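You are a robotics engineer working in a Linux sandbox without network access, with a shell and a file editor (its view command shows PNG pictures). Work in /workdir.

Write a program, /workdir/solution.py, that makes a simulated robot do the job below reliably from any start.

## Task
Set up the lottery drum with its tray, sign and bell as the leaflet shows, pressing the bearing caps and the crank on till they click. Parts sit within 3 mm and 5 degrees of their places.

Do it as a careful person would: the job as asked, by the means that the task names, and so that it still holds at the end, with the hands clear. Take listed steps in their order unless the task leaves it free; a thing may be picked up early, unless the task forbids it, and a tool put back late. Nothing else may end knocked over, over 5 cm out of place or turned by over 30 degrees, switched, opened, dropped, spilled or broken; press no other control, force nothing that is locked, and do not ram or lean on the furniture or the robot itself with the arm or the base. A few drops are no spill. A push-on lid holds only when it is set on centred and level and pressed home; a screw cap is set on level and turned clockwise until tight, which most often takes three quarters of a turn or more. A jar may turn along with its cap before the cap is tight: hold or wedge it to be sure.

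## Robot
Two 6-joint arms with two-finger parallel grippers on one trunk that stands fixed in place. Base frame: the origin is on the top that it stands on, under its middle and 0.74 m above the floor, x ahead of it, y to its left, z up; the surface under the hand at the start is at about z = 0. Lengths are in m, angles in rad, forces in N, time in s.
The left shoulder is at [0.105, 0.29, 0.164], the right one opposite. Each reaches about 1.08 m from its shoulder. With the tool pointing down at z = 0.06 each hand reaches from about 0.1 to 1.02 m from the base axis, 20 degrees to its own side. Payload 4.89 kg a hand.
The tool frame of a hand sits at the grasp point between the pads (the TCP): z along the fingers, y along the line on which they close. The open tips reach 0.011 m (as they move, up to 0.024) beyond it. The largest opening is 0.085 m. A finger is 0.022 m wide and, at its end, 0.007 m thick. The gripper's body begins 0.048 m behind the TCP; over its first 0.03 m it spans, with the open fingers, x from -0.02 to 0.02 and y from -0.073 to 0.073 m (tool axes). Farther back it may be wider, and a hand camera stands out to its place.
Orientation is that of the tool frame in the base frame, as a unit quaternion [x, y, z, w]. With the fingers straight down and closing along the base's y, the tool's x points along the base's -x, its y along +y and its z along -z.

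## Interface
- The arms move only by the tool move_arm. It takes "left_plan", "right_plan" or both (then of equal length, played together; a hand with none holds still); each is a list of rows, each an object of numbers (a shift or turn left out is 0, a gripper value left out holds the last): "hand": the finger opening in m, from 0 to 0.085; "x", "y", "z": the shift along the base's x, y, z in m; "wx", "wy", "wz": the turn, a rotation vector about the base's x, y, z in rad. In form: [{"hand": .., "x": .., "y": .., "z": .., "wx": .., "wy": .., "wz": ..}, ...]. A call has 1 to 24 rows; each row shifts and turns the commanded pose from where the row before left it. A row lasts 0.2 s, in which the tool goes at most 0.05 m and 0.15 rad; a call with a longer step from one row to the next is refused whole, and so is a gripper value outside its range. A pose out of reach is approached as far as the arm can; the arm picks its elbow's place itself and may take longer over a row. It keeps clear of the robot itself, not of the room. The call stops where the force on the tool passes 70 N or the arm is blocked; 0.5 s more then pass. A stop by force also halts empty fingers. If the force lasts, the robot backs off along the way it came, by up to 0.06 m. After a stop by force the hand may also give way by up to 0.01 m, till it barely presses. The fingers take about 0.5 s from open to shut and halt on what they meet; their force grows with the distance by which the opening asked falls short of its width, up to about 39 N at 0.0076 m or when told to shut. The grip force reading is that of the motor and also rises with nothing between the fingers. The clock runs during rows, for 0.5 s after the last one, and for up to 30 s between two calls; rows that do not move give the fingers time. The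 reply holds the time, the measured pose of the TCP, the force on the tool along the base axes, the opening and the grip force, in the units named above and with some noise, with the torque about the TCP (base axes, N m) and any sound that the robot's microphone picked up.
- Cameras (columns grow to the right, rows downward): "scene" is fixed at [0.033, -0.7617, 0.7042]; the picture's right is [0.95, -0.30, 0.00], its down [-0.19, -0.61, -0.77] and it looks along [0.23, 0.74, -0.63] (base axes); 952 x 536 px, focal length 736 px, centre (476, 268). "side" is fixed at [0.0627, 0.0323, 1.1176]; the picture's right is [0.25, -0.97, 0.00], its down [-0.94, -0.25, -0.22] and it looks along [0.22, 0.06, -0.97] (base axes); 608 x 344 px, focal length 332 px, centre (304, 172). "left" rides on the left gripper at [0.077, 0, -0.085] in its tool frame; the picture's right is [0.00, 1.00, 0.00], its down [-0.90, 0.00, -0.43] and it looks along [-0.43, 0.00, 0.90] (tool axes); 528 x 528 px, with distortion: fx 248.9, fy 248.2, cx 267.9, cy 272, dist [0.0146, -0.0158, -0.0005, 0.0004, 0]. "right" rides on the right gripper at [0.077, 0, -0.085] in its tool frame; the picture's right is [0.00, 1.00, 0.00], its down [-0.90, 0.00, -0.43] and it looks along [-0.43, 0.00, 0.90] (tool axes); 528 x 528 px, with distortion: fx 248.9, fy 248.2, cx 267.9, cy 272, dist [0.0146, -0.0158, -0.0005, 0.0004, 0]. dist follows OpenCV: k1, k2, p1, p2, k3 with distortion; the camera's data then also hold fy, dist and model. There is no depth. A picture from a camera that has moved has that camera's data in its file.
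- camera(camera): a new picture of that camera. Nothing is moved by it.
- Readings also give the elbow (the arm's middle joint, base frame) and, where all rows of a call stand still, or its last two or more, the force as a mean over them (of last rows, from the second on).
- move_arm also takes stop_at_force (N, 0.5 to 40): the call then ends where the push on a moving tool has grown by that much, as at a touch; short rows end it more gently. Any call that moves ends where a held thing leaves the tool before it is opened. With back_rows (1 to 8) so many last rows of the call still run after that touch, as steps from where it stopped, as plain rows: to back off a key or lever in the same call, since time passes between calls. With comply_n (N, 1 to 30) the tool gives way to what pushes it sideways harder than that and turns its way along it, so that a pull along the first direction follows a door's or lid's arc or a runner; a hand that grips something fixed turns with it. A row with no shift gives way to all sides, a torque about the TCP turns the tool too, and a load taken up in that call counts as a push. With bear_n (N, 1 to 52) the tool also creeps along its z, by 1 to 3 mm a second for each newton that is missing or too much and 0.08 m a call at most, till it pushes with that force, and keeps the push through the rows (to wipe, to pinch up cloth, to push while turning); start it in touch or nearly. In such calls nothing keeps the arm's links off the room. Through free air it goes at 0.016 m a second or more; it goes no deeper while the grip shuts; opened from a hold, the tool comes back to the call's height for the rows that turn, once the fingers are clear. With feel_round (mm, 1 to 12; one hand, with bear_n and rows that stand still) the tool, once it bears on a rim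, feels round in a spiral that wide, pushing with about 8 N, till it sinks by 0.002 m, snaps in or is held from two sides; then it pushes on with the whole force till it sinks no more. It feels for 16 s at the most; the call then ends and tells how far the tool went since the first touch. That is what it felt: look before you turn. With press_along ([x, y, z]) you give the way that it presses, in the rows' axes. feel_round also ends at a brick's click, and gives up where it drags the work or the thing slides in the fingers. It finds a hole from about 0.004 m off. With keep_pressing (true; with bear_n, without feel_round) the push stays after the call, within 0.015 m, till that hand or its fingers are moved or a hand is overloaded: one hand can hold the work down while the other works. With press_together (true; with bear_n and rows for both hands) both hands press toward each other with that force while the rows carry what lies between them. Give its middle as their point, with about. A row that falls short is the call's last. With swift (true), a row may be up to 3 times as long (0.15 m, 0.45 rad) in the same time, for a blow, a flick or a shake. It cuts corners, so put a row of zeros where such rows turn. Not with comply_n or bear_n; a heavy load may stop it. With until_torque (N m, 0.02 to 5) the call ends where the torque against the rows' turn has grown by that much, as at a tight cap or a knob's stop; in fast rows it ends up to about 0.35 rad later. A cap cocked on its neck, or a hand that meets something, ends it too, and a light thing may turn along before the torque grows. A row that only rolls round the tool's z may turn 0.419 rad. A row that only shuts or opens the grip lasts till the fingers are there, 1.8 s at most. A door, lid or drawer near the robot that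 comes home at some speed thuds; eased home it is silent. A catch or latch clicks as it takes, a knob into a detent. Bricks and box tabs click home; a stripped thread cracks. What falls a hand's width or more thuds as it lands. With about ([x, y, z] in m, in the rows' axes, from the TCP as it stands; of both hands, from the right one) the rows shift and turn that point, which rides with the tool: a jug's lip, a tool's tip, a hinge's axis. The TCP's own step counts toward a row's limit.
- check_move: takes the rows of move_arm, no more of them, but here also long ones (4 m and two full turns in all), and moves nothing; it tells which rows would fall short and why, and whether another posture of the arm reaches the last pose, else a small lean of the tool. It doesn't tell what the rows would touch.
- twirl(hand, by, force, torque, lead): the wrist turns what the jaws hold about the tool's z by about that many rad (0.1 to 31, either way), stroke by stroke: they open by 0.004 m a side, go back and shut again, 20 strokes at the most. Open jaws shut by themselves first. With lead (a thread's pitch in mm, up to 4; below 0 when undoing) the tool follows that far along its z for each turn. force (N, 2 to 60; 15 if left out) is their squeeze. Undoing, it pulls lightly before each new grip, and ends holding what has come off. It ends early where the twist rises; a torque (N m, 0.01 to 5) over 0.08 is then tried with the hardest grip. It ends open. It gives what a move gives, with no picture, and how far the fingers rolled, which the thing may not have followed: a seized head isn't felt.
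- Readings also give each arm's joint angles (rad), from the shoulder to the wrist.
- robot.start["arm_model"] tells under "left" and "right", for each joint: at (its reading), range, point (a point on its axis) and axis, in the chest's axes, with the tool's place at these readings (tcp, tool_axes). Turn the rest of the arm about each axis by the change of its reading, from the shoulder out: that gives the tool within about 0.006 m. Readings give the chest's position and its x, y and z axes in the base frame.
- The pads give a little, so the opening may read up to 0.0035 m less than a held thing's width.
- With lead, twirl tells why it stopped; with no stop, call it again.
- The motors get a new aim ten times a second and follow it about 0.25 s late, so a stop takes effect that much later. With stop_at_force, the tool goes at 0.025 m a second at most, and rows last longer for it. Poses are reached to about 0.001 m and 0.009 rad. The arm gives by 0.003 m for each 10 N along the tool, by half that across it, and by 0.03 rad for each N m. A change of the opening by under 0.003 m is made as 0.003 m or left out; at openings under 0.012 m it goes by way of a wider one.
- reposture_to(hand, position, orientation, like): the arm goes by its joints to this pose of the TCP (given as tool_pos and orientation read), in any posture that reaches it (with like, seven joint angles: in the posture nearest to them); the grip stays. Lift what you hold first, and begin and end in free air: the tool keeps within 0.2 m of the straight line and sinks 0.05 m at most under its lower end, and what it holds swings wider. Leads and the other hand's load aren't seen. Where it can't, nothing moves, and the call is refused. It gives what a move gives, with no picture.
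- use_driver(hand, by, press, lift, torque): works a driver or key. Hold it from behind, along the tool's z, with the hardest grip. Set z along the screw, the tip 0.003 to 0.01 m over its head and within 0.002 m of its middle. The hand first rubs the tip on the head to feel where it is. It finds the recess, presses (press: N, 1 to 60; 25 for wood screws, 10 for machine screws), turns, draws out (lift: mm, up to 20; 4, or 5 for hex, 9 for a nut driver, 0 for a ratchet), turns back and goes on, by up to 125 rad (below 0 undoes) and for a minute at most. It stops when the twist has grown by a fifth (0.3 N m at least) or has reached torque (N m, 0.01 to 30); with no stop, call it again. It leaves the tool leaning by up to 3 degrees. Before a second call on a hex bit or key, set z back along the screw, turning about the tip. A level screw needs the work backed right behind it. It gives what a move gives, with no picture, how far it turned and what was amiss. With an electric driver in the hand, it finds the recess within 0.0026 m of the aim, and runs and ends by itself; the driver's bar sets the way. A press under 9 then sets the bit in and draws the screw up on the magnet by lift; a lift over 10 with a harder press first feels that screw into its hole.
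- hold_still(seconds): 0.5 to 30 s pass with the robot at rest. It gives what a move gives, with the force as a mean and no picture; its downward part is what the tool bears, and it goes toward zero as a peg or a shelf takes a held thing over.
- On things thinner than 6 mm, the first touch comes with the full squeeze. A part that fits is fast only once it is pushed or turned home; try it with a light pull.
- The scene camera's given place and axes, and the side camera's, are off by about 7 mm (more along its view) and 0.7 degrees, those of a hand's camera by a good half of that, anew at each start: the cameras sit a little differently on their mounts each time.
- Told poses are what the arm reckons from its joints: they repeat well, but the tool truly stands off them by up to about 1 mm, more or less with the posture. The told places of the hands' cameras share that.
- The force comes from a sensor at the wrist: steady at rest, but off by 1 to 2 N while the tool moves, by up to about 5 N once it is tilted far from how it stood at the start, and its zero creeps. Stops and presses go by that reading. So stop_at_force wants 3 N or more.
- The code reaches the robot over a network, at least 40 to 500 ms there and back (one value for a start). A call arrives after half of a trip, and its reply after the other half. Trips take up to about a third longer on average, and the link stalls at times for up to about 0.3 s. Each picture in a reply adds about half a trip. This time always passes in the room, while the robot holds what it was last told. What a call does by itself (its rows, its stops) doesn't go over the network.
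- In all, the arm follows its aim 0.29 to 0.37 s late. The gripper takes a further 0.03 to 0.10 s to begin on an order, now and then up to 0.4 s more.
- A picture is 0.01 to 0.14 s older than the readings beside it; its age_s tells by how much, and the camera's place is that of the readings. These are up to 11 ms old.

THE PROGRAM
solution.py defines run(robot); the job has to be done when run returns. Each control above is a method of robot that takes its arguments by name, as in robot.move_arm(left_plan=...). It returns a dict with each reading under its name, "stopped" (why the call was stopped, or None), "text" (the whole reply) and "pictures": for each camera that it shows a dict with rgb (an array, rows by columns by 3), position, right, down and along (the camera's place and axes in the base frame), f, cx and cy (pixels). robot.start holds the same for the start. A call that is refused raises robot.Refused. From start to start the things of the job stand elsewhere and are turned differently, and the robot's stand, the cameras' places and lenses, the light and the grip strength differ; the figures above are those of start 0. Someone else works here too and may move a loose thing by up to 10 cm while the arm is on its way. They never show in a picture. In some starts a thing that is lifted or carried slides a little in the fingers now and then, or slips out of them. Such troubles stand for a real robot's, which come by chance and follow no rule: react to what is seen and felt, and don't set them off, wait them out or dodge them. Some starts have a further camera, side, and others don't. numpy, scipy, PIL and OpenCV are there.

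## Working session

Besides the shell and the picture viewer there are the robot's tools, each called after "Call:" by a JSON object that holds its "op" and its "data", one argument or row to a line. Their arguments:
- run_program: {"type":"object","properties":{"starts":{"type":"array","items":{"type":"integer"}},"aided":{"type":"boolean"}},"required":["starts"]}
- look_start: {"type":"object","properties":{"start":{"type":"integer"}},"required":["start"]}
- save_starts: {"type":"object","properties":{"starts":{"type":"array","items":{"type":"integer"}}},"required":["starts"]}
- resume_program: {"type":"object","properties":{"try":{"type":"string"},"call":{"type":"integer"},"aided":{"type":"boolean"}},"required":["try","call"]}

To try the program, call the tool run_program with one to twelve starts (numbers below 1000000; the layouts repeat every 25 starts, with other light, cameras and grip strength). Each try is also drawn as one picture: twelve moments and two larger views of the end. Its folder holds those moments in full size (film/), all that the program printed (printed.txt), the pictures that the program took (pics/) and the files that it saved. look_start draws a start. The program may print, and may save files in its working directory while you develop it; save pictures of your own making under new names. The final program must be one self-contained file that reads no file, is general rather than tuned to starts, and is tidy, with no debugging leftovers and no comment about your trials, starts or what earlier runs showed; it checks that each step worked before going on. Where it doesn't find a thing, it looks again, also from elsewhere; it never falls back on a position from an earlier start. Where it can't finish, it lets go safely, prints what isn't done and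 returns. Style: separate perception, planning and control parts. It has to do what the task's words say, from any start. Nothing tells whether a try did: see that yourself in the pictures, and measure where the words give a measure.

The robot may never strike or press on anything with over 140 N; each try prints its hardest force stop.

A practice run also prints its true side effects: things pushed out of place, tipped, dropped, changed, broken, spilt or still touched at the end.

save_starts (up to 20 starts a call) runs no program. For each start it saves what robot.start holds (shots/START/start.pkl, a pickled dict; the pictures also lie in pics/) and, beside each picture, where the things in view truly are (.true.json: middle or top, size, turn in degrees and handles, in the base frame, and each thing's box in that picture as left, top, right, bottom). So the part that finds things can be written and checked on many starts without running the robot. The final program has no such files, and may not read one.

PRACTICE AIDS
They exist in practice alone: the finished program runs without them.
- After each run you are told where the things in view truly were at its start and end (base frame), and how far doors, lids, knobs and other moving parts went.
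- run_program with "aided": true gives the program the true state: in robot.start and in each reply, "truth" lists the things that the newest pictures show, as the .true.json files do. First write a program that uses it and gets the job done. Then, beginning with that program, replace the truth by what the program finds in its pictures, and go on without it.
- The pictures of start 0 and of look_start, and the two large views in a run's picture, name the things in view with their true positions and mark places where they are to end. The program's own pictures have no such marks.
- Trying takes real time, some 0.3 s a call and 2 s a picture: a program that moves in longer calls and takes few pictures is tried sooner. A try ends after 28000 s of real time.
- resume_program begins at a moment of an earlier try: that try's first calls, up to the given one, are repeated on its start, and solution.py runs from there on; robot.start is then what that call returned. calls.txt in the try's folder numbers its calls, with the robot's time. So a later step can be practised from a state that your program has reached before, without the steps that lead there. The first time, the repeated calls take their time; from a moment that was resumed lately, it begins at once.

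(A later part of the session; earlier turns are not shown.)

```bash
cd /workdir && cat src/e_planning.py
```

```text
# =============================================================================
# Planning
# =============================================================================

FAR = 0.04            # clearances are not measured beyond this
TRAVEL_MARGIN = 0.02  # kept on the way from one place to another
WORK_MARGIN = 1.2 * MM
ARM_PADDING = 0.008
JOINT_LEVERS = np.array([0.6, 0.6, 0.45, 0.3, 0.3, 0.1])


class Space:
    """What one arm has to stay clear of: table, walls, things, itself and, if its joints are given, the other arm."""

    def __init__(self, hand, walls=(), bodies=(), other_joints=None, other_opening=WIDEST, other_load=None, shunned=()):
        self.hand, self.shunned = hand, shunned
        self.planes = np.array([(0, 0, 1, 0)] + list(walls), float)
        tools, balls = forward(OTHER[hand], np.zeros(6) if other_joints is None else other_joints)
        counted = LINK_OF_BALL <= (1 if other_joints is None else len(LINKS))
        self.other_balls, self.other_radii = balls[0, counted], (BALL_RADII + BALL_MARGINS)[counted]
        bodies = list(bodies)
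        if other_joints is not None:
            bodies.append((gripper(other_opening), tools[0]))
        if other_load is not None:
            bodies.append((other_load[0], tools[0] @ other_load[1]))
        self.bodies = [(shape, inverse(pose)) for shape, pose in bodies]

    def clearance(self, joints, opening, load=None, table=True):
        """The least room around arm, gripper and load, for each row of joint angles."""
        tools, balls = forward(self.hand, joints)
        probes = gripper(opening).probes
        if load is not None:
            probes = np.vstack([probes, place(load[1], load[0].probes)])
        points = np.einsum("nij,mj->nmi", tools[:, :3, :3], probes) + tools[:, None, :3, 3]
        middle = probes.mean(axis=0)
        middles, spread = tools[:, :3, :3] @ middle + tools[:, :3, 3], np.linalg.norm(probes - middle, axis=1).max()
        moving = LINK_OF_BALL >= 3
        links, radii = balls[:, moving], BALL_RADII[moving] + ARM_PADDING

        room = np.full(len(tools), FAR)
        for posture in self.shunned:
            room[np.abs(np.atleast_2d(joints) - posture) @ JOINT_LEVERS < 0.05] = -FAR
        for plane in self.planes[0 if table else 1:]:
            room = np.min([room, (points @ plane[:3] + plane[3]).min(axis=1),
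                           (links @ plane[:3] + plane[3] - radii).min(axis=1)], axis=0)
        for shape, into in self.bodies:
            rows = np.flatnonzero(shape.within(place(into, middles), spread + FAR))
            local = place(into, points[rows])
            near = shape.within(local, FAR)
            np.minimum.at(room, rows[near.nonzero()[0]], shape.distance(local[near]))
            local = place(into, links)
            near = shape.within(local, radii.max() + FAR)
            np.minimum.at(room, near.nonzero()[0], shape.distance(local[near]) - radii[near.nonzero()[1]])

        own = np.isin(LINK_OF_BALL, (0, 1, 2, 3, 5))
        others = np.broadcast_to(self.other_balls, (len(tools),) + self.other_balls.shape)
        centres = np.concatenate([others, balls[:, own]], axis=1)
        sizes = np.r_[self.other_radii, (BALL_RADII + BALL_MARGINS)[own]]
        rows, picks = np.nonzero(np.linalg.norm(centres - middles[:, None], axis=2) < sizes + spread + FAR)
        np.minimum.at(room, rows, np.linalg.norm(points[rows] - centres[rows, picks, None], axis=2).min(axis=1) - sizes[picks])
        apart = np.linalg.norm(links[:, :, None] - self.other_balls, axis=3) - radii[:, None] - self.other_radii
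        wrist, trunk = LINK_OF_BALL >= 6, LINK_OF_BALL <= 3
        folded = (np.linalg.norm(balls[:, wrist, None] - balls[:, None, trunk], axis=3)
                  - BALL_RADII[wrist, None] - BALL_RADII[trunk])
        return np.min([room, apart.min(axis=(1, 2)), folded.min(axis=(1, 2))], axis=0)

    def room_along(self, poses, opening, load=None):
        """The least clearance over some poses of the tool; negative where one is out of reach."""
        path = reach_all(self.hand, poses)
        return -1.0 if path is None else self.clearance(path, opening, load).min()


def between(start, end, step=0.01):
    """Evenly spaced poses on the straight way from one pose to another, both included."""
    way, spin = end[:3, 3] - start[:3, 3], rotation_between(start, end)
    count = max(1, int(np.ceil(max(np.linalg.norm(way), 0.15 * np.linalg.norm(spin)) / step - 1e-6)))
    return [shift(*way * share) @ turn(spin * share, start[:3, 3]) @ start for share in np.linspace(0, 1, count + 1)]


def reach_all(hand, poses):
    """Joint angles for a run of poses, or None unless the arm can go through them without a flip."""
    path = [joints_for(hand, pose) for pose in poses]
    if any(joints is None for joints in path) or np.abs(np.diff(path, axis=0)).max(initial=0) > 1.0:
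        return None


def _sweep(start, end):
    return np.linspace(start, end, 2 + int(np.abs(end - start) @ JOINT_LEVERS / 0.025))


def _rise(space, joints, opening, load):
    """The way straight up from a posture, as far as it is free: joint angles, heights and clearances."""
    pose, path = forward(space.hand, joints)[0][0], [joints]
    for up in np.arange(0.01, 0.46 - pose[2, 3], 0.01):
        joints = joints_for(space.hand, shift(z=up) @ pose)
        if joints is None or np.abs(joints - path[-1]).max() > 0.5:
            break
        path.append(joints)
    room = space.clearance(path, opening, load)
    free = np.logical_and.accumulate(room >= min(room[0] - 1.5 * MM, 4 * MM))
    end = 1 + np.flatnonzero(free & (room >= min(room[free].max() - MM, TRAVEL_MARGIN)))[-1]
    return np.array(path[:end]), pose[2, 3] + 0.01 * np.arange(end), room[:end]


def _detour(free_part, start, goal):
    """Grows a tree of free moves from each end until they meet.  Gives the corners of the way, or None."""
    random, trees = np.random.default_rng(0), ([[start]], [[goal]])
    for turn_number in range(240):
        target = start + random.uniform() * (goal - start) + random.normal(size=6) * (0.4, 0.3, 0.4, 0.4, 0.3, 0.9)
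        target, ends = np.clip(target, JOINT_LOW, JOINT_HIGH), []
        for tree in trees[::1 if turn_number % 2 else -1]:
            branch = min(tree, key=lambda way: np.abs(way[-1] - target) @ JOINT_LEVERS)
            reached = free_part(branch[-1], target)
            tree.append(branch + [reached])
            ends.append(reached)
            target = reached
        if np.array_equal(*ends):
            way, corners = trees[0][-1] + trees[1][-1][-2::-1], [0]
            while corners[-1] < len(way) - 1:
                corners.append(next(k for k in range(len(way) - 1, corners[-1], -1) if k == corners[-1] + 1
                                    or np.array_equal(free_part(way[corners[-1]], way[k]), way[k])))
            return [way[k] for k in corners]
    return None


def plan_route(space, start, goal, opening, load=None, lowest=0.0):
    """A free way in joint angles: up, across and down.  Gives the tool's poses and their clearances, or None."""
    rises = [_rise(space, joints, opening, load) for joints in (start, goal)]
    lowest = max(lowest, min(heights[0] for _, heights, _ in rises))
    for extra, search in ((0, False), (0.03, False), (0.07, False), (0.12, False), (0.2, False), (0.06, True)):
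        tops = [min(np.searchsorted(heights, lowest + extra - 5 * MM), len(heights) - 1) for _, heights, _ in rises]
        up, down = (path[:top + 1] for (path, _, _), top in zip(rises, tops))
        floor = min(lowest, *(heights[top] for (_, heights, _), top in zip(rises, tops))) - 0.025
        margin = TRAVEL_MARGIN
        if search:
            margin = min(0.6 * margin, *(room[top] - 1.5 * MM for (_, _, room), top in zip(rises, tops)))

        def free_part(a, b):
            sweep = _sweep(a, b)
            free = (space.clearance(sweep, opening, load) >= margin) & (forward(space.hand, sweep)[0][:, 2, 3] >= floor)
            return b if free.all() else sweep[max(np.argmin(free) - 2, 0)]

        corners = [up[-1], down[-1]]
        if free_part(*corners) is not corners[1]:
            corners = _detour(free_part, *corners) if search else None
        if corners is not None:
            path = np.vstack([up[:-1]] + [_sweep(a, b)[:-1] for a, b in zip(corners, corners[1:])] + [down[::-1]])
            return forward(space.hand, path)[0], space.clearance(path, opening, load)
    return None


def parks(space):
    """Free joint angles, high over the table, where an arm can wait."""
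    options = np.array([(pan, lift, bend, lift + bend, np.pi / 2, 0.0)
                        for lift, bend in ((-0.25, 1.4), (0.0, 1.05)) for pan in (-0.85, -0.45, 0.0, 0.45, 0.95)])
    return options[space.clearance(options, WIDEST) > TRAVEL_MARGIN]


def plan_park(hand, options, work, opening, other_opening=WIDEST):
    """Of the other arm's options, the first that leaves this hand's work most room; and that room."""
    best = None, -1.0
    for option in options:
        room = Space(hand, other_joints=option, other_opening=other_opening).clearance(work, opening, table=False).min()
        if room > best[1] + 3 * MM:
            best = option, room
        if room >= FAR:
            break
    return best


def rank_poses(space, poses, costs, now, opening, load=None, margin=0.6 * TRAVEL_MARGIN):
    """The free ones of some poses of the tool, each with its cost, which counts the way there and the lack of room."""
    options = [(joints, pose, cost) for pose, cost in zip(poses, costs)
               for joints in [joints_for(space.hand, pose)] if joints is not None]
    rooms = space.clearance([option[0] for option in options], opening, load) if options else []
    return [(cost + 0.15 * np.abs(joints - now).max() + 2 * (1 - room / FAR) + 0.3 * strain(joints), pose)
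            for (joints, pose, cost), room in zip(options, rooms) if room > margin]


def looks_at(point, height, bodies, earlier=()):
    """Poses of the tool at a height whose camera takes in a point, and their costs.

    Upright ones cost least; those cost more that have something in the way or repeat an earlier eye's direction.
    """
    poses, costs = [], []
    tilts = np.array([(0, 0, 0), (0, 20, 0), (0, -20, 0), (25, 0, 0), (-25, 0, 0), (0, 40, 0), (0, -40, 0)]) * DEG
    for bearing, tilt, aside in itertools.product(np.arange(12) * 30 * DEG, tilts, (0.0, 0.07)):
        pose = shift(*point) @ turn(bearing * Z) @ turn(tilt) @ DOWN @ shift(x=-aside)
        pose = backed_off(pose, (pose[2, 3] - height) / pose[2, 2])
        eye = place(pose, CAMERA[:3, 3])
        alike = max([unit(eye - point) @ unit(other - point) for other in earlier], default=0.0)
        poses.append(pose)
        costs.append(0.8 * np.linalg.norm(tilt) + 12 * max(alike - 0.86, 0))
    sights = np.linspace(point, [place(pose, CAMERA[:3, 3]) for pose in poses], 16)[2:]
    blocked = room_among(sights.reshape(-1, 3), bodies).reshape(14, -1).min(axis=0)
    return poses, np.array(costs) + 2 * np.clip(1 - blocked / 0.015, 0, 1.5)


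Grasp = namedtuple("Grasp", "tool width cost")
Carry = namedtuple("Carry", "hand grasp opening target cost")
STEEPEST = 56 * DEG
RELEASE_GAP = 0.011


def grasps_of(grips):
    """All the tool's poses in a part's own frame that its grips allow."""
    grasps = []
    for grip in grips:
        across = Z if abs(grip.axis[2]) < 0.5 else X
        for roll, closing in itertools.product(np.arange(24) * 15 * DEG, (grip.axis, -grip.axis)):
            along = turn(roll * grip.axis)[:3, :3] @ across
            for rank, depth in enumerate(grip.depths):
                origin = np.array(grip.point) * MM + (depth * MM - fingertip(grip.width * MM)) * along
                tool = frame(np.c_[np.cross(closing, along), closing, along], origin)
                grasps.append(Grasp(tool, grip.width * MM, grip.cost + 0.25 * rank))
    return grasps


def backed_off(tool, distance):
    return tool @ shift(z=-distance)


def strain(joints):
    """A cost that grows as joints come near their limits."""
    spare = np.minimum(joints - JOINT_LOW, JOINT_HIGH - joints)
    return np.maximum(1 - spare / 0.25, 0).sum()


def grasp_room(space, shape, pose, grasp, opening):
    """The clearance of a hand that comes to a part and shuts on it, or lets go of it and leaves."""
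    tool = pose @ grasp.tool
    if shape.distance(place(grasp.tool, gripper(opening).probes)).min() < 2.5 * MM:
        return -1.0
    room = space.room_along([shift(z=up) @ tool for up in (0, 0.015, 0.04, 0.07, 0.1)], grasp.width)
    if room > WORK_MARGIN:
        room = min(room, space.room_along([backed_off(tool, back) for back in (0, 0.02, 0.04, 0.06)], opening))
    return room


def work_of(hand, *tools):
    """The joint angles at and over some poses of the tool, which the other arm has to leave free."""
    poses = [shift(z=up) @ tool for tool in tools for up in (0, 0.06, 0.13, 0.2)]
    return np.array([joints for joints in (joints_for(hand, pose) for pose in poses) if joints is not None])


def room_between(hand, work, opening, options, other_opening=WIDEST):
    """How much room the best of the other arm's postures leaves this hand's work."""
    return plan_park(hand, options, work, opening, other_opening)[1]


def release_opening(grasp):
    return min(grasp.width + RELEASE_GAP, WIDEST)


def _effort(hand, tool):
    """What it costs a hand to work at a pose; infinite where that is too steep or out of reach."""
    joints = joints_for(hand, tool) if slant(tool) < STEEPEST else None
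    return np.inf if joints is None else slant(tool) + 0.3 * strain(joints)


def plan_carry(spaces, kind, pose, targets, leads_on=lambda hand, target, tool: True):
    """The best hand, grasp and target for taking a part from its pose to one of the targets, or None."""
    options = []
    for grasp, hand in itertools.product(grasps_of(kind.grips), spaces):
        pick = pose @ grasp.tool
        cost = grasp.cost + _effort(hand, pick) + 0.6 * abs(pick[1, 3] - ARM_FOOT[1] * MIRROR[hand][1])
        for target in targets if np.isfinite(cost) else []:
            total = cost + _effort(hand, target @ grasp.tool) + 0.05 * gap(pose, target)[1]
            options += [Carry(hand, grasp, min(grasp.width + spare, WIDEST), target, total + extra)
                        for spare, extra in ((0.02, 0), (RELEASE_GAP, 0.3)) if np.isfinite(total)]
    waiting = {hand: parks(space) for hand, space in spaces.items()}
    known, best = {}, None

    def room_at(where, option, opening):
        key = (option.hand, id(where), id(option.grasp), opening)
        if key not in known:
            known[key] = grasp_room(spaces[option.hand], kind.shape, where, option.grasp, opening)
        return known[key]

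    for option in sorted(options, key=lambda option: option.cost):
        if best is not None and option.cost > best.cost - 0.15:
            break
        hand, tools = option.hand, (pose @ option.grasp.tool, option.target @ option.grasp.tool)
        room = room_at(pose, option, option.opening)
        if room > WORK_MARGIN:
            room = min(room, room_at(option.target, option, release_opening(option.grasp)))
        cost = option.cost + 1.2 * max(1 - room / (6 * MM), 0)
        if room > WORK_MARGIN and (best is None or cost < best.cost):
            room = min(room_between(hand, work_of(hand, tool), option.opening, waiting[OTHER[hand]]) for tool in tools)
            cost += 1.0 - room / FAR
            if room > 5 * MM and (best is None or cost < best.cost) and leads_on(hand, option.target, tools[1]):
                best = option._replace(cost=cost)
    return best


def plan_put(space, load, targets, leads_on=lambda hand, target, tool: True):
    """The best of some targets for a part that is already in the hand, or None."""
    grasp, options = load.grasp._replace(tool=inverse(load.pose)), []
    for target in targets:
        cost = _effort(space.hand, target @ grasp.tool)
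        room = grasp_room(space, load.shape, target, grasp, release_opening(grasp)) if np.isfinite(cost) else -1.0
        if room > -MM:
            options.append((cost + 1.2 * max(1 - room / (6 * MM), 0) + 0.3 * gap(target, load.target)[1], target))
    return next((target for _, target in sorted(options, key=first)
                 if leads_on(space.hand, target, target @ grasp.tool)), None)


def free_stops(kind, points, bodies):
    """For each of the few roomiest of some points on the table: the poses in which a part can be set down there."""
    room = room_among(points + 0.01 * Z, bodies)
    worth = np.minimum(room, 0.11) - 0.15 * np.linalg.norm(points - 0.36 * X, axis=1)
    worth[room < kind.shape.radius + 0.02] = -np.inf
    for _ in range(4):
        if np.isfinite(worth.max()):
            spot = points[worth.argmax()]
            worth[np.linalg.norm(points - spot, axis=1) < 0.12] = -np.inf
            yield [shift(*spot) @ turn(angle * Z) @ rest for angle in np.arange(8) * 45 * DEG for rest in kind.rests]


def plan_relay(spaces, kind, pose, targets, stops, leads_on):
    """A carry to a stop on the table from which the part can be taken on to one of the targets, or None."""
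    known = {}

    def goes_on(hand, stop, tool):
        if id(stop) not in known:
            known[id(stop)] = stop, plan_carry(spaces, kind, stop, targets, leads_on)
        return known[id(stop)][1] is not None

    return next(filter(None, (plan_carry(spaces, kind, pose, here, goes_on) for here in stops)), None)


def cap_presses(seat, outward):
    """Poses of the shut hand with its fingertips on a cap, on the side away from the drum, and their costs."""
    tip = seat @ turn(-90 * DEG * Z) @ shift(5 * MM * outward, 0, CAP.high[2] + MM)
    options = [(tip @ turn(roll * X) @ turn(2 * DEG * outward * Y) @ DOWN @ shift(z=-fingertip(0)) @ flip, 4 * abs(roll))
               for roll in np.array([0, 10, -10, 20, -20]) * DEG for flip in (SAME, HALF_TURN)]
    return zip(*options)


BACKING_GAP = 0.012


def backings(space, base):
    """Free poses of the shut hand with the edge of its fingertips just behind the axle's short end, best first."""
    end, options = base @ shift(DRUM.low[0] - MM, AXLE_Y * MM, AXLE_Z * MM), []
    for tilt, roll, flip in itertools.product((30, 42), (0, 20, -20, 40, -40, 55, -55), (SAME, HALF_TURN)):
        pose = end @ turn(roll * DEG * X) @ turn(-tilt * DEG * Y) @ DOWN @ shift(0.0112, 0, -fingertip(0)) @ flip
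        aside = shift(*-BACKING_GAP * base[:3, 0]) @ pose
        if space.room_along([pose], 0) > 0 and space.room_along(between(aside, shift(z=0.12) @ aside, 0.03), 0) > 6 * MM:
            options.append((slant(pose) + 0.3 * strain(joints_for(space.hand, pose)), pose))
    return [pose for _, pose in sorted(options, key=first)]


def plan_backing(space, options, base, tool, opening):
    """The other hand's pose behind the axle that leaves this hand room to slide the crank on, or None."""
    start = shift(*(STEPS["crank"].entry + 0.008) * base[:3, 0]) @ tool
    if space.room_along(between(start, shift(z=0.12) @ start, 0.03), opening) < 4 * MM:
        return None
    postures = [joints_for(OTHER[space.hand], pose) for pose in options]
    best, room = plan_park(space.hand, postures, work_of(space.hand, tool, start), opening, 0)
    return next((pose for pose, joints in zip(options, postures) if joints is best and room > 0.012), None)


Stroke = namedtuple("Stroke", "hand poses angle")
DRUM_GRIP = Grip((0, 0, 0), X, 54, (-45,), 0)


def plan_stroke(spaces, axle, angle):
    """A hand's poses for turning the mounted drum by an angle, or by as much of it as can be done; or None."""
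    opening = DRUM_GRIP.width * MM + RELEASE_GAP
    uprights = [grasp.tool for grasp in grasps_of([DRUM_GRIP]) if slant(grasp.tool) < DEG]
    for part in (angle, angle / 2, angle / 3):
        for middle, upright, hand in itertools.product(np.array([0, 12, -12, 24, -24]) * DEG, uprights, spaces):
            poses = [axle @ turn((middle + part * share) * X) @ upright for share in np.linspace(-0.5, 0.5, 13)]
            ends = [backed_off(poses[0], 0.05), backed_off(poses[-1], 0.05)]
            way = [shift(z=0.06) @ ends[0], ends[0], *poses, ends[1], shift(z=0.06) @ ends[1]]
            if (max(map(slant, poses)) < STEEPEST and spaces[hand].room_along(way, opening) > 4 * MM
                    and room_between(hand, reach_all(hand, way), opening, parks(spaces[OTHER[hand]])) > 0.02):
                return Stroke(hand, poses, part)
    return None
```

```bash
cd /workdir && cat src/g_lookout.py src/h_fitter.py
```

```text
# Likeness from which a thing counts as found without a closer look, as confirmed, and as worth a closer look.
SURE, CONFIRMED, LIKELY = 0.62, 0.5, 0.36
WIDE_LOOK, NEAR_LOOK = 0.36, 0.17
# Seen from the leaflet: the part of the table on which the kit lies, and the spots at which to look for it.
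KIT_AREA = Area(shift(-0.29, 0.035), (0.33, 0.5))
SPOTS = ((-0.26, -0.22), (-0.26, 0.28), (-0.48, 0.14), (-0.12, 0.33), (-0.42, 0.42), (-0.48, -0.18), (-0.3, 0.03), (-0.1, -0.3))


class Lookout:
    """Finds the things with the hands' cameras and keeps the scene up to date."""

    def __init__(self, pilot):
        self.pilot, self.arms, self.scene = pilot, pilot.arms, pilot.scene

    def around(self, *left_out):
        return self.scene.bodies(*left_out) + self.pilot.carried()

    def kit_area(self):
        return KIT_AREA._replace(middle=self.scene.poses["leaflet"] @ KIT_AREA.middle)

    def spots(self):
        return [place(self.scene.poses["leaflet"], (x, y, 0.02)) for x, y in SPOTS]

    def look_at(self, point, height, left_out=(), earlier=(), hands=HANDS):
        """A new view of a point from a height, from another side than some earlier views."""
        bodies = self.scene.bodies(*left_out) + [(MAST, SAME), (ARM_FEET, SAME)]
        hands = [hand for hand in hands if not self.pilot.loads[hand]]
        hand, _ = self.pilot.go_to_best(hands, *looks_at(point, height, bodies, [view.eye for view in earlier]), WIDEST)
        return self.pilot.view(hand)

    def survey(self):
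        """Finds the leaflet, the walls and all things of the kit, and calibrates the cameras on the base."""
        arms, pilot, scene = self.arms, self.pilot, self.scene
        views = [pilot.view(hand, arms.robot.start["pictures"].get(hand)) for hand in HANDS]
        arms.nudge({hand: (0.45 - arms.aim[hand][2, 3]) * Z for hand in HANDS}, 8)
        views += [pilot.view(hand) for hand in HANDS]
        views += self._find_leaflet()
        scene.walls = walls_around(scene.poses["leaflet"], views)
        views += [self.look_at(spot, WIDE_LOOK) for spot in self.spots()[:2]]
        self.find("base", views, CONFIRMED)
        for hand in sorted(HANDS, key=lambda hand: arms.pose(hand)[2, 3]):
            views += self._calibrate(hand)
        for name in ("rack", "drum", "tray", "bell", "crank", "cap 1", "cap 2"):
            self.find(name, views, SURE + 0.1 * name.startswith("cap"))

    def _find_leaflet(self):
        views = []
        for y, tilt in ((-0.14, 20), (-0.02, 20), (-0.25, 30), (0.08, 30)):
            poses = [shift(x, y + aside, 0.42) @ turn(-tilt * DEG * Y) @ DOWN for x in (0.36, 0.33) for aside in (0, -0.05, -0.1)]
            free = rank_poses(self.pilot.space("right"), poses, 0.1 * np.arange(6), self.arms.joints("right"), WIDEST)
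            if free:
                self.pilot.go("right", min(free, key=first)[1])
                views.append(self.pilot.view("right"))
                score, pose = search_leaflet(views)
                if score > 0.45:
                    self.scene.add("leaflet", pose)
                    return views
        raise Trouble("the leaflet is not to be seen")

    def _calibrate(self, hand):
        """Corrects where a hand's camera sits, from three views of the base that differ by a roll of the wrist."""
        base, views = self.scene.poses["base"], []
        poses = [shift(*base[:2, 3] + (x, y), 0.27) @ DOWN for x in (-0.04, 0, 0.04, 0.08, 0.12) for y in (-0.04, 0, 0.04)]
        self.pilot.go_to_best([hand], poses, [5 * np.linalg.norm(pose[:2, 3] - base[:2, 3]) for pose in poses])
        posture = self.arms.joints(hand)
        for roll in (-1.9, 0.0, 1.9) if posture[5] < 0 else (1.9, 0.0, -1.9):
            with contextlib.suppress(Trouble):
                self.pilot.go(hand, np.r_[posture[:5], roll])
            views.append(self.pilot.view(hand))
        others = self.around("base")
        self.scene.move("base", fit(BASE, base, views, others, reaches=(10, 6, 3, 2.5), calibrate=True))
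        return views

    def _sought(self, name):
        """The shape to look for under a name, and the things that may hide it."""
        scene = self.scene
        shape = scene.whole(name) if name in scene.poses else FULL_RACK if name == "rack" else kind_of(name).shape
        return shape, self.around(*scene.group(name)) + [(MAST, SAME), (ARM_FEET, SAME)]

    def _search(self, name, views, area):
        """Likely poses of a thing, with all that sits on it, in an area.  One that has been lost may lie any way up."""
        (shape, others), kind, lost = self._sought(name), kind_of(name), name in self.scene.poses
        turns = np.arange(0, 360 / len(kind.twins) if shape is kind.shape else 360, 15) * DEG
        floor = self.scene.floor if lost and name != "base" else lambda points: 0 * points[..., 0]
        found = search(shape, kind.rests if lost else kind.rests[:1], turns, views, area, others, floor)
        return sorted(found, key=lambda entry: entry[0] + 0.06 * (entry[1][2, :3] @ kind.rests[0][2, :3] > 0.9), reverse=True)

    def _closer(self, name, pose):
        """Looks at a likely pose from two sides.  Gives the best pose around there, its likeness and the views."""
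        shape, others = self._sought(name)
        point, views = place(pose, shape.centre), []
        for _ in range(2):
            views.append(self.look_at(point, NEAR_LOOK + 0.1 * (shape.radius > 0.08), self.scene.group(name), views))
        found = self._search(name, views, Area(shift(*point[:2]), (0.03 + shape.radius,) * 2))
        return *max(found + [polish(shape, pose, views, others)], key=first), views

    def find(self, name, views=None, sure=SURE):
        """Looks for a thing, first where it was last and then all over the table, until the pictures confirm it."""
        scene, views, checked = self.scene, [] if views is None else views, []
        spots, centre = self.spots()[2 if views else 0:], kind_of(name).shape.centre
        if name in scene.poses:
            last = place(scene.poses[name], centre) * (1, 1, 0) + 0.02 * Z
            spots = [last, last] + sorted(spots, key=lambda spot: np.linalg.norm(spot - last))
        for spot in [None] * bool(views) + spots:
            with contextlib.suppress(Trouble):
                if spot is not None:
                    views.append(self.look_at(spot, 0.28, scene.group(name), views[-2:]))
                area = self.kit_area() if spot is None else Area(shift(*spot[:2]), (0.2, 0.2))
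                for score, pose in self._search(name, views, area)[:6]:
                    point = place(pose, centre)
                    if score < LIKELY or any(np.linalg.norm(point - other) < 0.025 for other in checked):
                        continue
                    if score < sure:
                        checked.append(point)
                        score, pose, close = self._closer(name, pose)
                        views += close
                    if score > CONFIRMED:
                        return self._enter(name, pose)
        raise Trouble(f"the {name} is not to be found")

    def _enter(self, name, pose):
        scene = self.scene
        if name in scene.poses:
            scene.move(name, pose)
        elif name == "rack":
            for part, seat in RACK_PLACES.items():
                scene.add(part, pose @ seat, "rack")
        scene.add(name, pose)
        scene.doubtful.discard(name)

    def clear_doubts(self):
        """Finds again what was not where it had been."""
        scene = self.scene
        for name in [name for name in ("base", "rack", *STEPS) if name in scene.doubtful]:
            if scene.holders[name]:
                self.find("rack" if scene.holders[name] == "rack" else "base")
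                if self.shows(name, self.views_of(name, 2)) > LIKELY:
                    scene.doubtful.discard(name)
                    continue
            self.find(name, sure=1.0)

    def views_of(self, name, count):
        shape, pose, views = kind_of(name).shape, self.scene.poses[name], []
        top = place(pose, shape.corners)[:, 2].max()
        for _ in range(count):
            views.append(self.look_at(place(pose, shape.centre), max(top + 0.08, NEAR_LOOK), self.scene.group(name), views))
        return views

    def shows(self, name, views):
        """How well some views show a thing at the place where it is taken to be."""
        shape, others = kind_of(name).shape, self.around(name)
        return likeness(shape, fit(shape, self.scene.poses[name], views, others, SEATED, reaches=(4, 2.5)), views, others)[0]

    def measure(self, name, views):
        """Takes a thing's exact pose from close views."""
        shape, others = kind_of(name).shape, self.around(name)
        pose = fit(shape, self.scene.poses[name], views, others)
        if likeness(shape, pose, views, others)[0] < LIKELY:
            self.scene.doubtful.add(name)
            raise Trouble(f"the {name} is not where it was")
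        self.scene.move(name, pose)

    def review(self, view):
        """Checks the loose things in a view, and follows up those that have been moved."""
        scene, moved = self.scene, []
        for name in [name for name, holder in scene.holders.items() if holder is None and name != "leaflet"]:
            shape, pose, others = kind_of(name).shape, scene.poses[name], self.around(name)
            if likeness(shape, pose, [view], others)[1] < 0.3 or self.shows(name, [view]) > LIKELY:
                continue
            for score, found in self._search(name, [view], Area(shift(*pose[:2, 3]), (0.13, 0.13)))[:1]:
                if score > CONFIRMED + 0.1 and np.linalg.norm(place(found, shape.centre) - place(pose, shape.centre)) > 4 * MM:
                    scene.move(name, found)
                    moved.append(name)
        if moved:
            raise Trouble(f"the {' and the '.join(moved)} had been moved")

    def drum_roll(self, span):
        """Looks how far the mounted drum is turned from where the leaflet shows it."""
        scene = self.scene
        views, others = self.views_of("drum", 2), self.around(*scene.group("drum"))
        self.measure("base", views)
        others = self.around(*scene.group("drum"))
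        score, pose = search_roll(scene.whole("drum"), scene.seat("drum") @ turn(scene.roll_of("drum") * X), views, others, span)
        if score < LIKELY:
            raise Trouble("the drum is not to be seen on its posts")
        scene.move("drum", pose)
        return scene.roll_of("drum")

STAND_OFF = 0.06
HARDEST_PRESS = 52.0


def in_pads(tool, pose, grasp):
    """A part's pose in the tool's frame once the pads have centred and squared it."""
    error = inverse(pose @ grasp.tool) @ tool
    slide = np.r_[error[:3, 3], Rotation.from_matrix(error[:3, :3]).as_rotvec()] * (1, 0, 1, 0, 1, 0)
    return inverse(grasp.tool @ twist(slide))


class Fitter:
    """The skills of the job: to pick, to set down, to seat, to press and to turn.  Each checks its outcome."""

    def __init__(self, lookout):
        self.lookout, self.pilot, self.arms, self.scene = lookout, lookout.pilot, lookout.arms, lookout.scene

    def _approach(self, hand, goal, opening=None):
        """Brings a hand down to a pose after a look from above.  Gives that view and one from the pose."""
        self.pilot.go_over(hand, goal, opening)
        views = [self.pilot.view(hand)]
        self.lookout.review(views[0])
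        self.pilot.come_down(hand, goal)
        return views + [self.pilot.view(hand)]

    def _leave(self, hand, opening):
        self.arms.set_fingers(hand, opening)
        self.arms.straight(hand, backed_off(self.arms.aim[hand], STAND_OFF), 0.01)

    def pick(self, name, carry):
        arms, scene, hand, grasp = self.arms, self.scene, carry.hand, carry.grasp
        shape = kind_of(name).shape
        self.pilot.make_way(hand, scene.poses[name] @ grasp.tool)
        views = self._approach(hand, backed_off(scene.poses[name] @ grasp.tool, STAND_OFF), carry.opening)
        self.lookout.measure(name, views[1:])
        tool = scene.poses[name] @ grasp.tool
        try:
            if arms.feel(hand, backed_off(tool, 0.75 * STAND_OFF), 6, 0.005) or arms.feel(hand, tool, 6, 0.005):
                raise Trouble("the fingers met something on the way to it")
            arms.settle(hand, tool)
            held = in_pads(arms.pose(hand), scene.poses[name], grasp)
            if fit_in_hand(shape, arms.pose(hand), inverse(arms.pose(hand)) @ scene.poses[name], self.pilot.view(hand))[0] < 0.3:
                raise Trouble("it is not between the fingers")
            arms.set_fingers(hand, 0)
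            if abs(arms.opening(hand) - grasp.width) > 4.5 * MM:
                raise Trouble("the fingers did not shut on it")
        except Trouble:
            scene.doubtful.add(name)
            self._leave(hand, carry.opening)
            raise
        seen = fit_in_hand(shape, arms.pose(hand), held, self.pilot.view(hand))
        self.pilot.loads[hand] = Load(shape, held, name, grasp, seen, carry.target)
        scene.remove(name)
        if arms.feel(hand, shift(z=0.035) @ arms.aim[hand], 15, 0.005):
            raise Trouble("it did not lift freely")

    def note_drops(self):
        """Gives up the loads that are no longer between the fingers."""
        for hand, load in self.pilot.loads.items():
            if load:
                self.arms.rest(hand)
                if self.arms.opening(hand) < 0.4 * load.grasp.width:
                    print(f"The {load.name} slipped out of the {hand} hand.")
                    self.pilot.loads[hand] = None
                    self.scene.add(load.name, shift(*self.arms.pose(hand)[:2, 3]) @ kind_of(load.name).rests[0])
                    self.scene.doubtful.add(load.name)

    def _track(self, hand, view):
        """Follows up how far the held part has slid in the fingers."""
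        load, tool = self.pilot.loads[hand], self.arms.pose(hand)
        if self.arms.opening(hand) < 0.4 * load.grasp.width:
            raise Trouble("it is no longer in the hand")
        before, then = load.seen
        score, now = fit_in_hand(load.shape, tool, then, view)
        if score < 0.85 * before:
            starts = [shift(*-sunk * tool[2, :3] * (1, 0, 1)) @ turn(angle * Y) @ then
                      for sunk in np.arange(0, 16, 5) * MM for angle in np.arange(-16, 17, 8) * DEG]
            score, now = max((fit_in_hand(load.shape, tool, start, view) for start in starts), key=first)
        if score > likeness(load.shape, tool @ then, [view], held=True)[0] + 0.12:
            self.pilot.loads[hand] = load._replace(pose=now @ inverse(then) @ load.pose, seen=(score, now))

    def _let_go(self, hand, pose, holder=None):
        load = self.pilot.loads[hand]
        self.pilot.loads[hand] = None
        self.scene.add(load.name, pose, holder)
        self._leave(hand, release_opening(load.grasp))

    def set_down(self, hand, stop):
        """Sets the held part down on the table."""
        arms, loads = self.arms, self.pilot.loads
        self.pilot.make_way(hand, stop @ inverse(loads[hand].pose))
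        self._track(hand, self._approach(hand, shift(z=0.025) @ stop @ inverse(loads[hand].pose))[1])
        tool = stop @ inverse(loads[hand].pose)
        if not arms.feel(hand, shift(z=0.012) @ tool, 4) and not arms.feel(hand, shift(z=-0.012) @ tool, 4, 1.5 * MM):
            raise Trouble("it did not come to rest on the table")
        self._let_go(hand, stop)

    def _tool_for(self, hand, relative, out=0.0):
        """The tool's pose with the held part at a pose on the base, or so far out of it."""
        load = self.pilot.loads[hand]
        return self.scene.poses["base"] @ shift(*out * STEPS[load.name].side) @ relative @ inverse(load.pose)

    def _slide_in(self, hand, relative):
        """Slides the held part into its seat, feeling round for it if need be.  Gives the free force reading."""
        arms, load = self.arms, self.pilot.loads[hand]
        entry, side = STEPS[load.name].entry, self.scene.poses["base"][:3, :3] @ STEPS[load.name].side
        before = self._tool_for(hand, relative, entry + 5 * MM)
        start, point = arms.aim[hand], load.pose[:3, 3]

        def short():
            return (place(arms.pose(hand), point) - place(self._tool_for(hand, relative), point)) @ side

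        if arms.feel(hand, before, 5, 0.005):
            arms.straight(hand, start, 0.01)
            raise Trouble("it met something on the way to its seat")
        arms.settle(hand, before, point)
        zero, near_enough = arms.force(hand), min(0.4 * entry, 4 * MM)
        beyond = shift(*-(entry + 0.012) * side) @ arms.aim[hand]
        arms.feel(hand, beyond, 4.5, 1.5 * MM)
        if short() > near_enough:
            arms.feel(hand, beyond, 8, MM)
        if short() > near_enough:
            arms.bear(hand, -side, 10, 2, feel_round=4)
            arms.unload({hand: zero})
        if not -6 * MM < short() < near_enough:
            arms.feel(hand, shift(*(entry + 0.015 - short()) * side) @ arms.aim[hand], 20)
            raise Trouble("it did not go into its seat")
        return zero

    def seat(self, hand, target):
        """Lowers the held part into its place on the base and lets go."""
        name, relative = self.pilot.loads[hand].name, inverse(self.scene.poses["base"]) @ target
        hover = self._tool_for(hand, relative, 0.11 if name == "drum" else STEPS[name].entry + 0.025)
        self.pilot.make_way(hand, self._tool_for(hand, relative))
        views = self._approach(hand, hover)
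        self._track(hand, views[1])
        self.lookout.measure("base", views)
        self._slide_in(hand, relative)
        self._let_go(hand, self.scene.poses["base"] @ relative, "base")

    def press_cap(self, name):
        """Presses a seated cap down with the shut fingertips, harder and harder, until it clicks."""
        arms, clicks, lift = self.arms, self.arms.clicks, 0.025
        poses, costs = cap_presses(self.scene.seat(name), np.sign(STEPS[name].seat[0, 3]))
        hand, over = self.pilot.go_to_best(HANDS, [shift(z=lift) @ pose for pose in poses], costs, 0.0, 2 * MM)
        touched = arms.feel(hand, shift(z=-lift - 6 * MM) @ over, 5, 2 * MM)
        seated = touched and arms.pose(hand)[2, 3] < over[2, 3] - lift + 4 * MM
        for force in np.linspace(16, HARDEST_PRESS, 5) if seated else []:
            if arms.clicks == clicks:
                arms.bear(hand, -Z, force)
        arms.nudge({hand: 0.05 * Z}, 5)
        if arms.clicks == clicks:
            self.scene.doubtful.add(name)
            raise Trouble("it did not click" if seated else "it does not sit on its post")

    def press_crank(self, hand, target, backing):
        """Presses the held crank onto the axle until it clicks, while the other hand backs the axle's far end."""
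        arms, scene, helper, clicks = self.arms, self.scene, OTHER[hand], self.arms.clicks
        relative, behind = inverse(scene.poses["base"]) @ target, inverse(scene.poses["base"]) @ backing
        self.pilot.make_way(helper, backing)
        views = self._approach(helper, scene.poses["base"] @ shift(-BACKING_GAP) @ behind, 0.0)
        views += self._approach(hand, self._tool_for(hand, relative, STEPS["crank"].entry + 0.008))
        self._track(hand, views[-1])
        self.lookout.measure("base", views)
        side = scene.poses["base"][:3, 0]
        try:
            if not arms.feel(helper, scene.poses["base"] @ behind, 4, 2 * MM):
                arms.settle(helper, scene.poses["base"] @ behind)
            zeros = {helper: arms.force(helper), hand: self._slide_in(hand, relative)}
            for _ in range(25):
                if arms.clicks > clicks or (arms.force(hand) - zeros[hand]) @ side > HARDEST_PRESS:
                    break
                arms.nudge({hand: -MM * side, helper: MM * side})
            arms.unload(zeros)
            if arms.clicks == clicks:
                arms.feel(hand, shift(*0.025 * side) @ arms.aim[hand], 20)
                raise Trouble("it did not click")
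        finally:
            arms.nudge({helper: -BACKING_GAP * side}, 2)
        self._let_go(hand, scene.poses["base"] @ relative, "drum")

    def turn_drum(self, goal, span):
        """Turns the mounted drum by its faces to an angle, from within a span of where it was.  Tells whether it could."""
        arms, scene, opening = self.arms, self.scene, DRUM_GRIP.width * MM + RELEASE_GAP
        for _ in range(5):
            missing = wrap(goal - self.lookout.drum_roll(span))
            if abs(missing) < 2 * DEG:
                return True
            stroke = plan_stroke(self.pilot.spaces(*scene.group("drum")), scene.seat("drum"), missing)
            if stroke is None:
                break
            hand, span = stroke.hand, 45 * DEG if "crank" in scene.group("drum") else 20 * DEG
            self.pilot.make_way(hand, *stroke.poses[::6])
            self._approach(hand, backed_off(stroke.poses[0], 0.05), opening)
            if not arms.feel(hand, stroke.poses[0], 5, 0.005):
                arms.settle(hand, stroke.poses[0])
                arms.set_fingers(hand, 0)
                start = arms.pose(hand)
                arms.play({hand: stroke.poses[1:]}, stop_at_force=20)
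                scene.move("drum", arms.pose(hand) @ inverse(start) @ scene.poses["drum"])
            self._leave(hand, opening)
        return False
```

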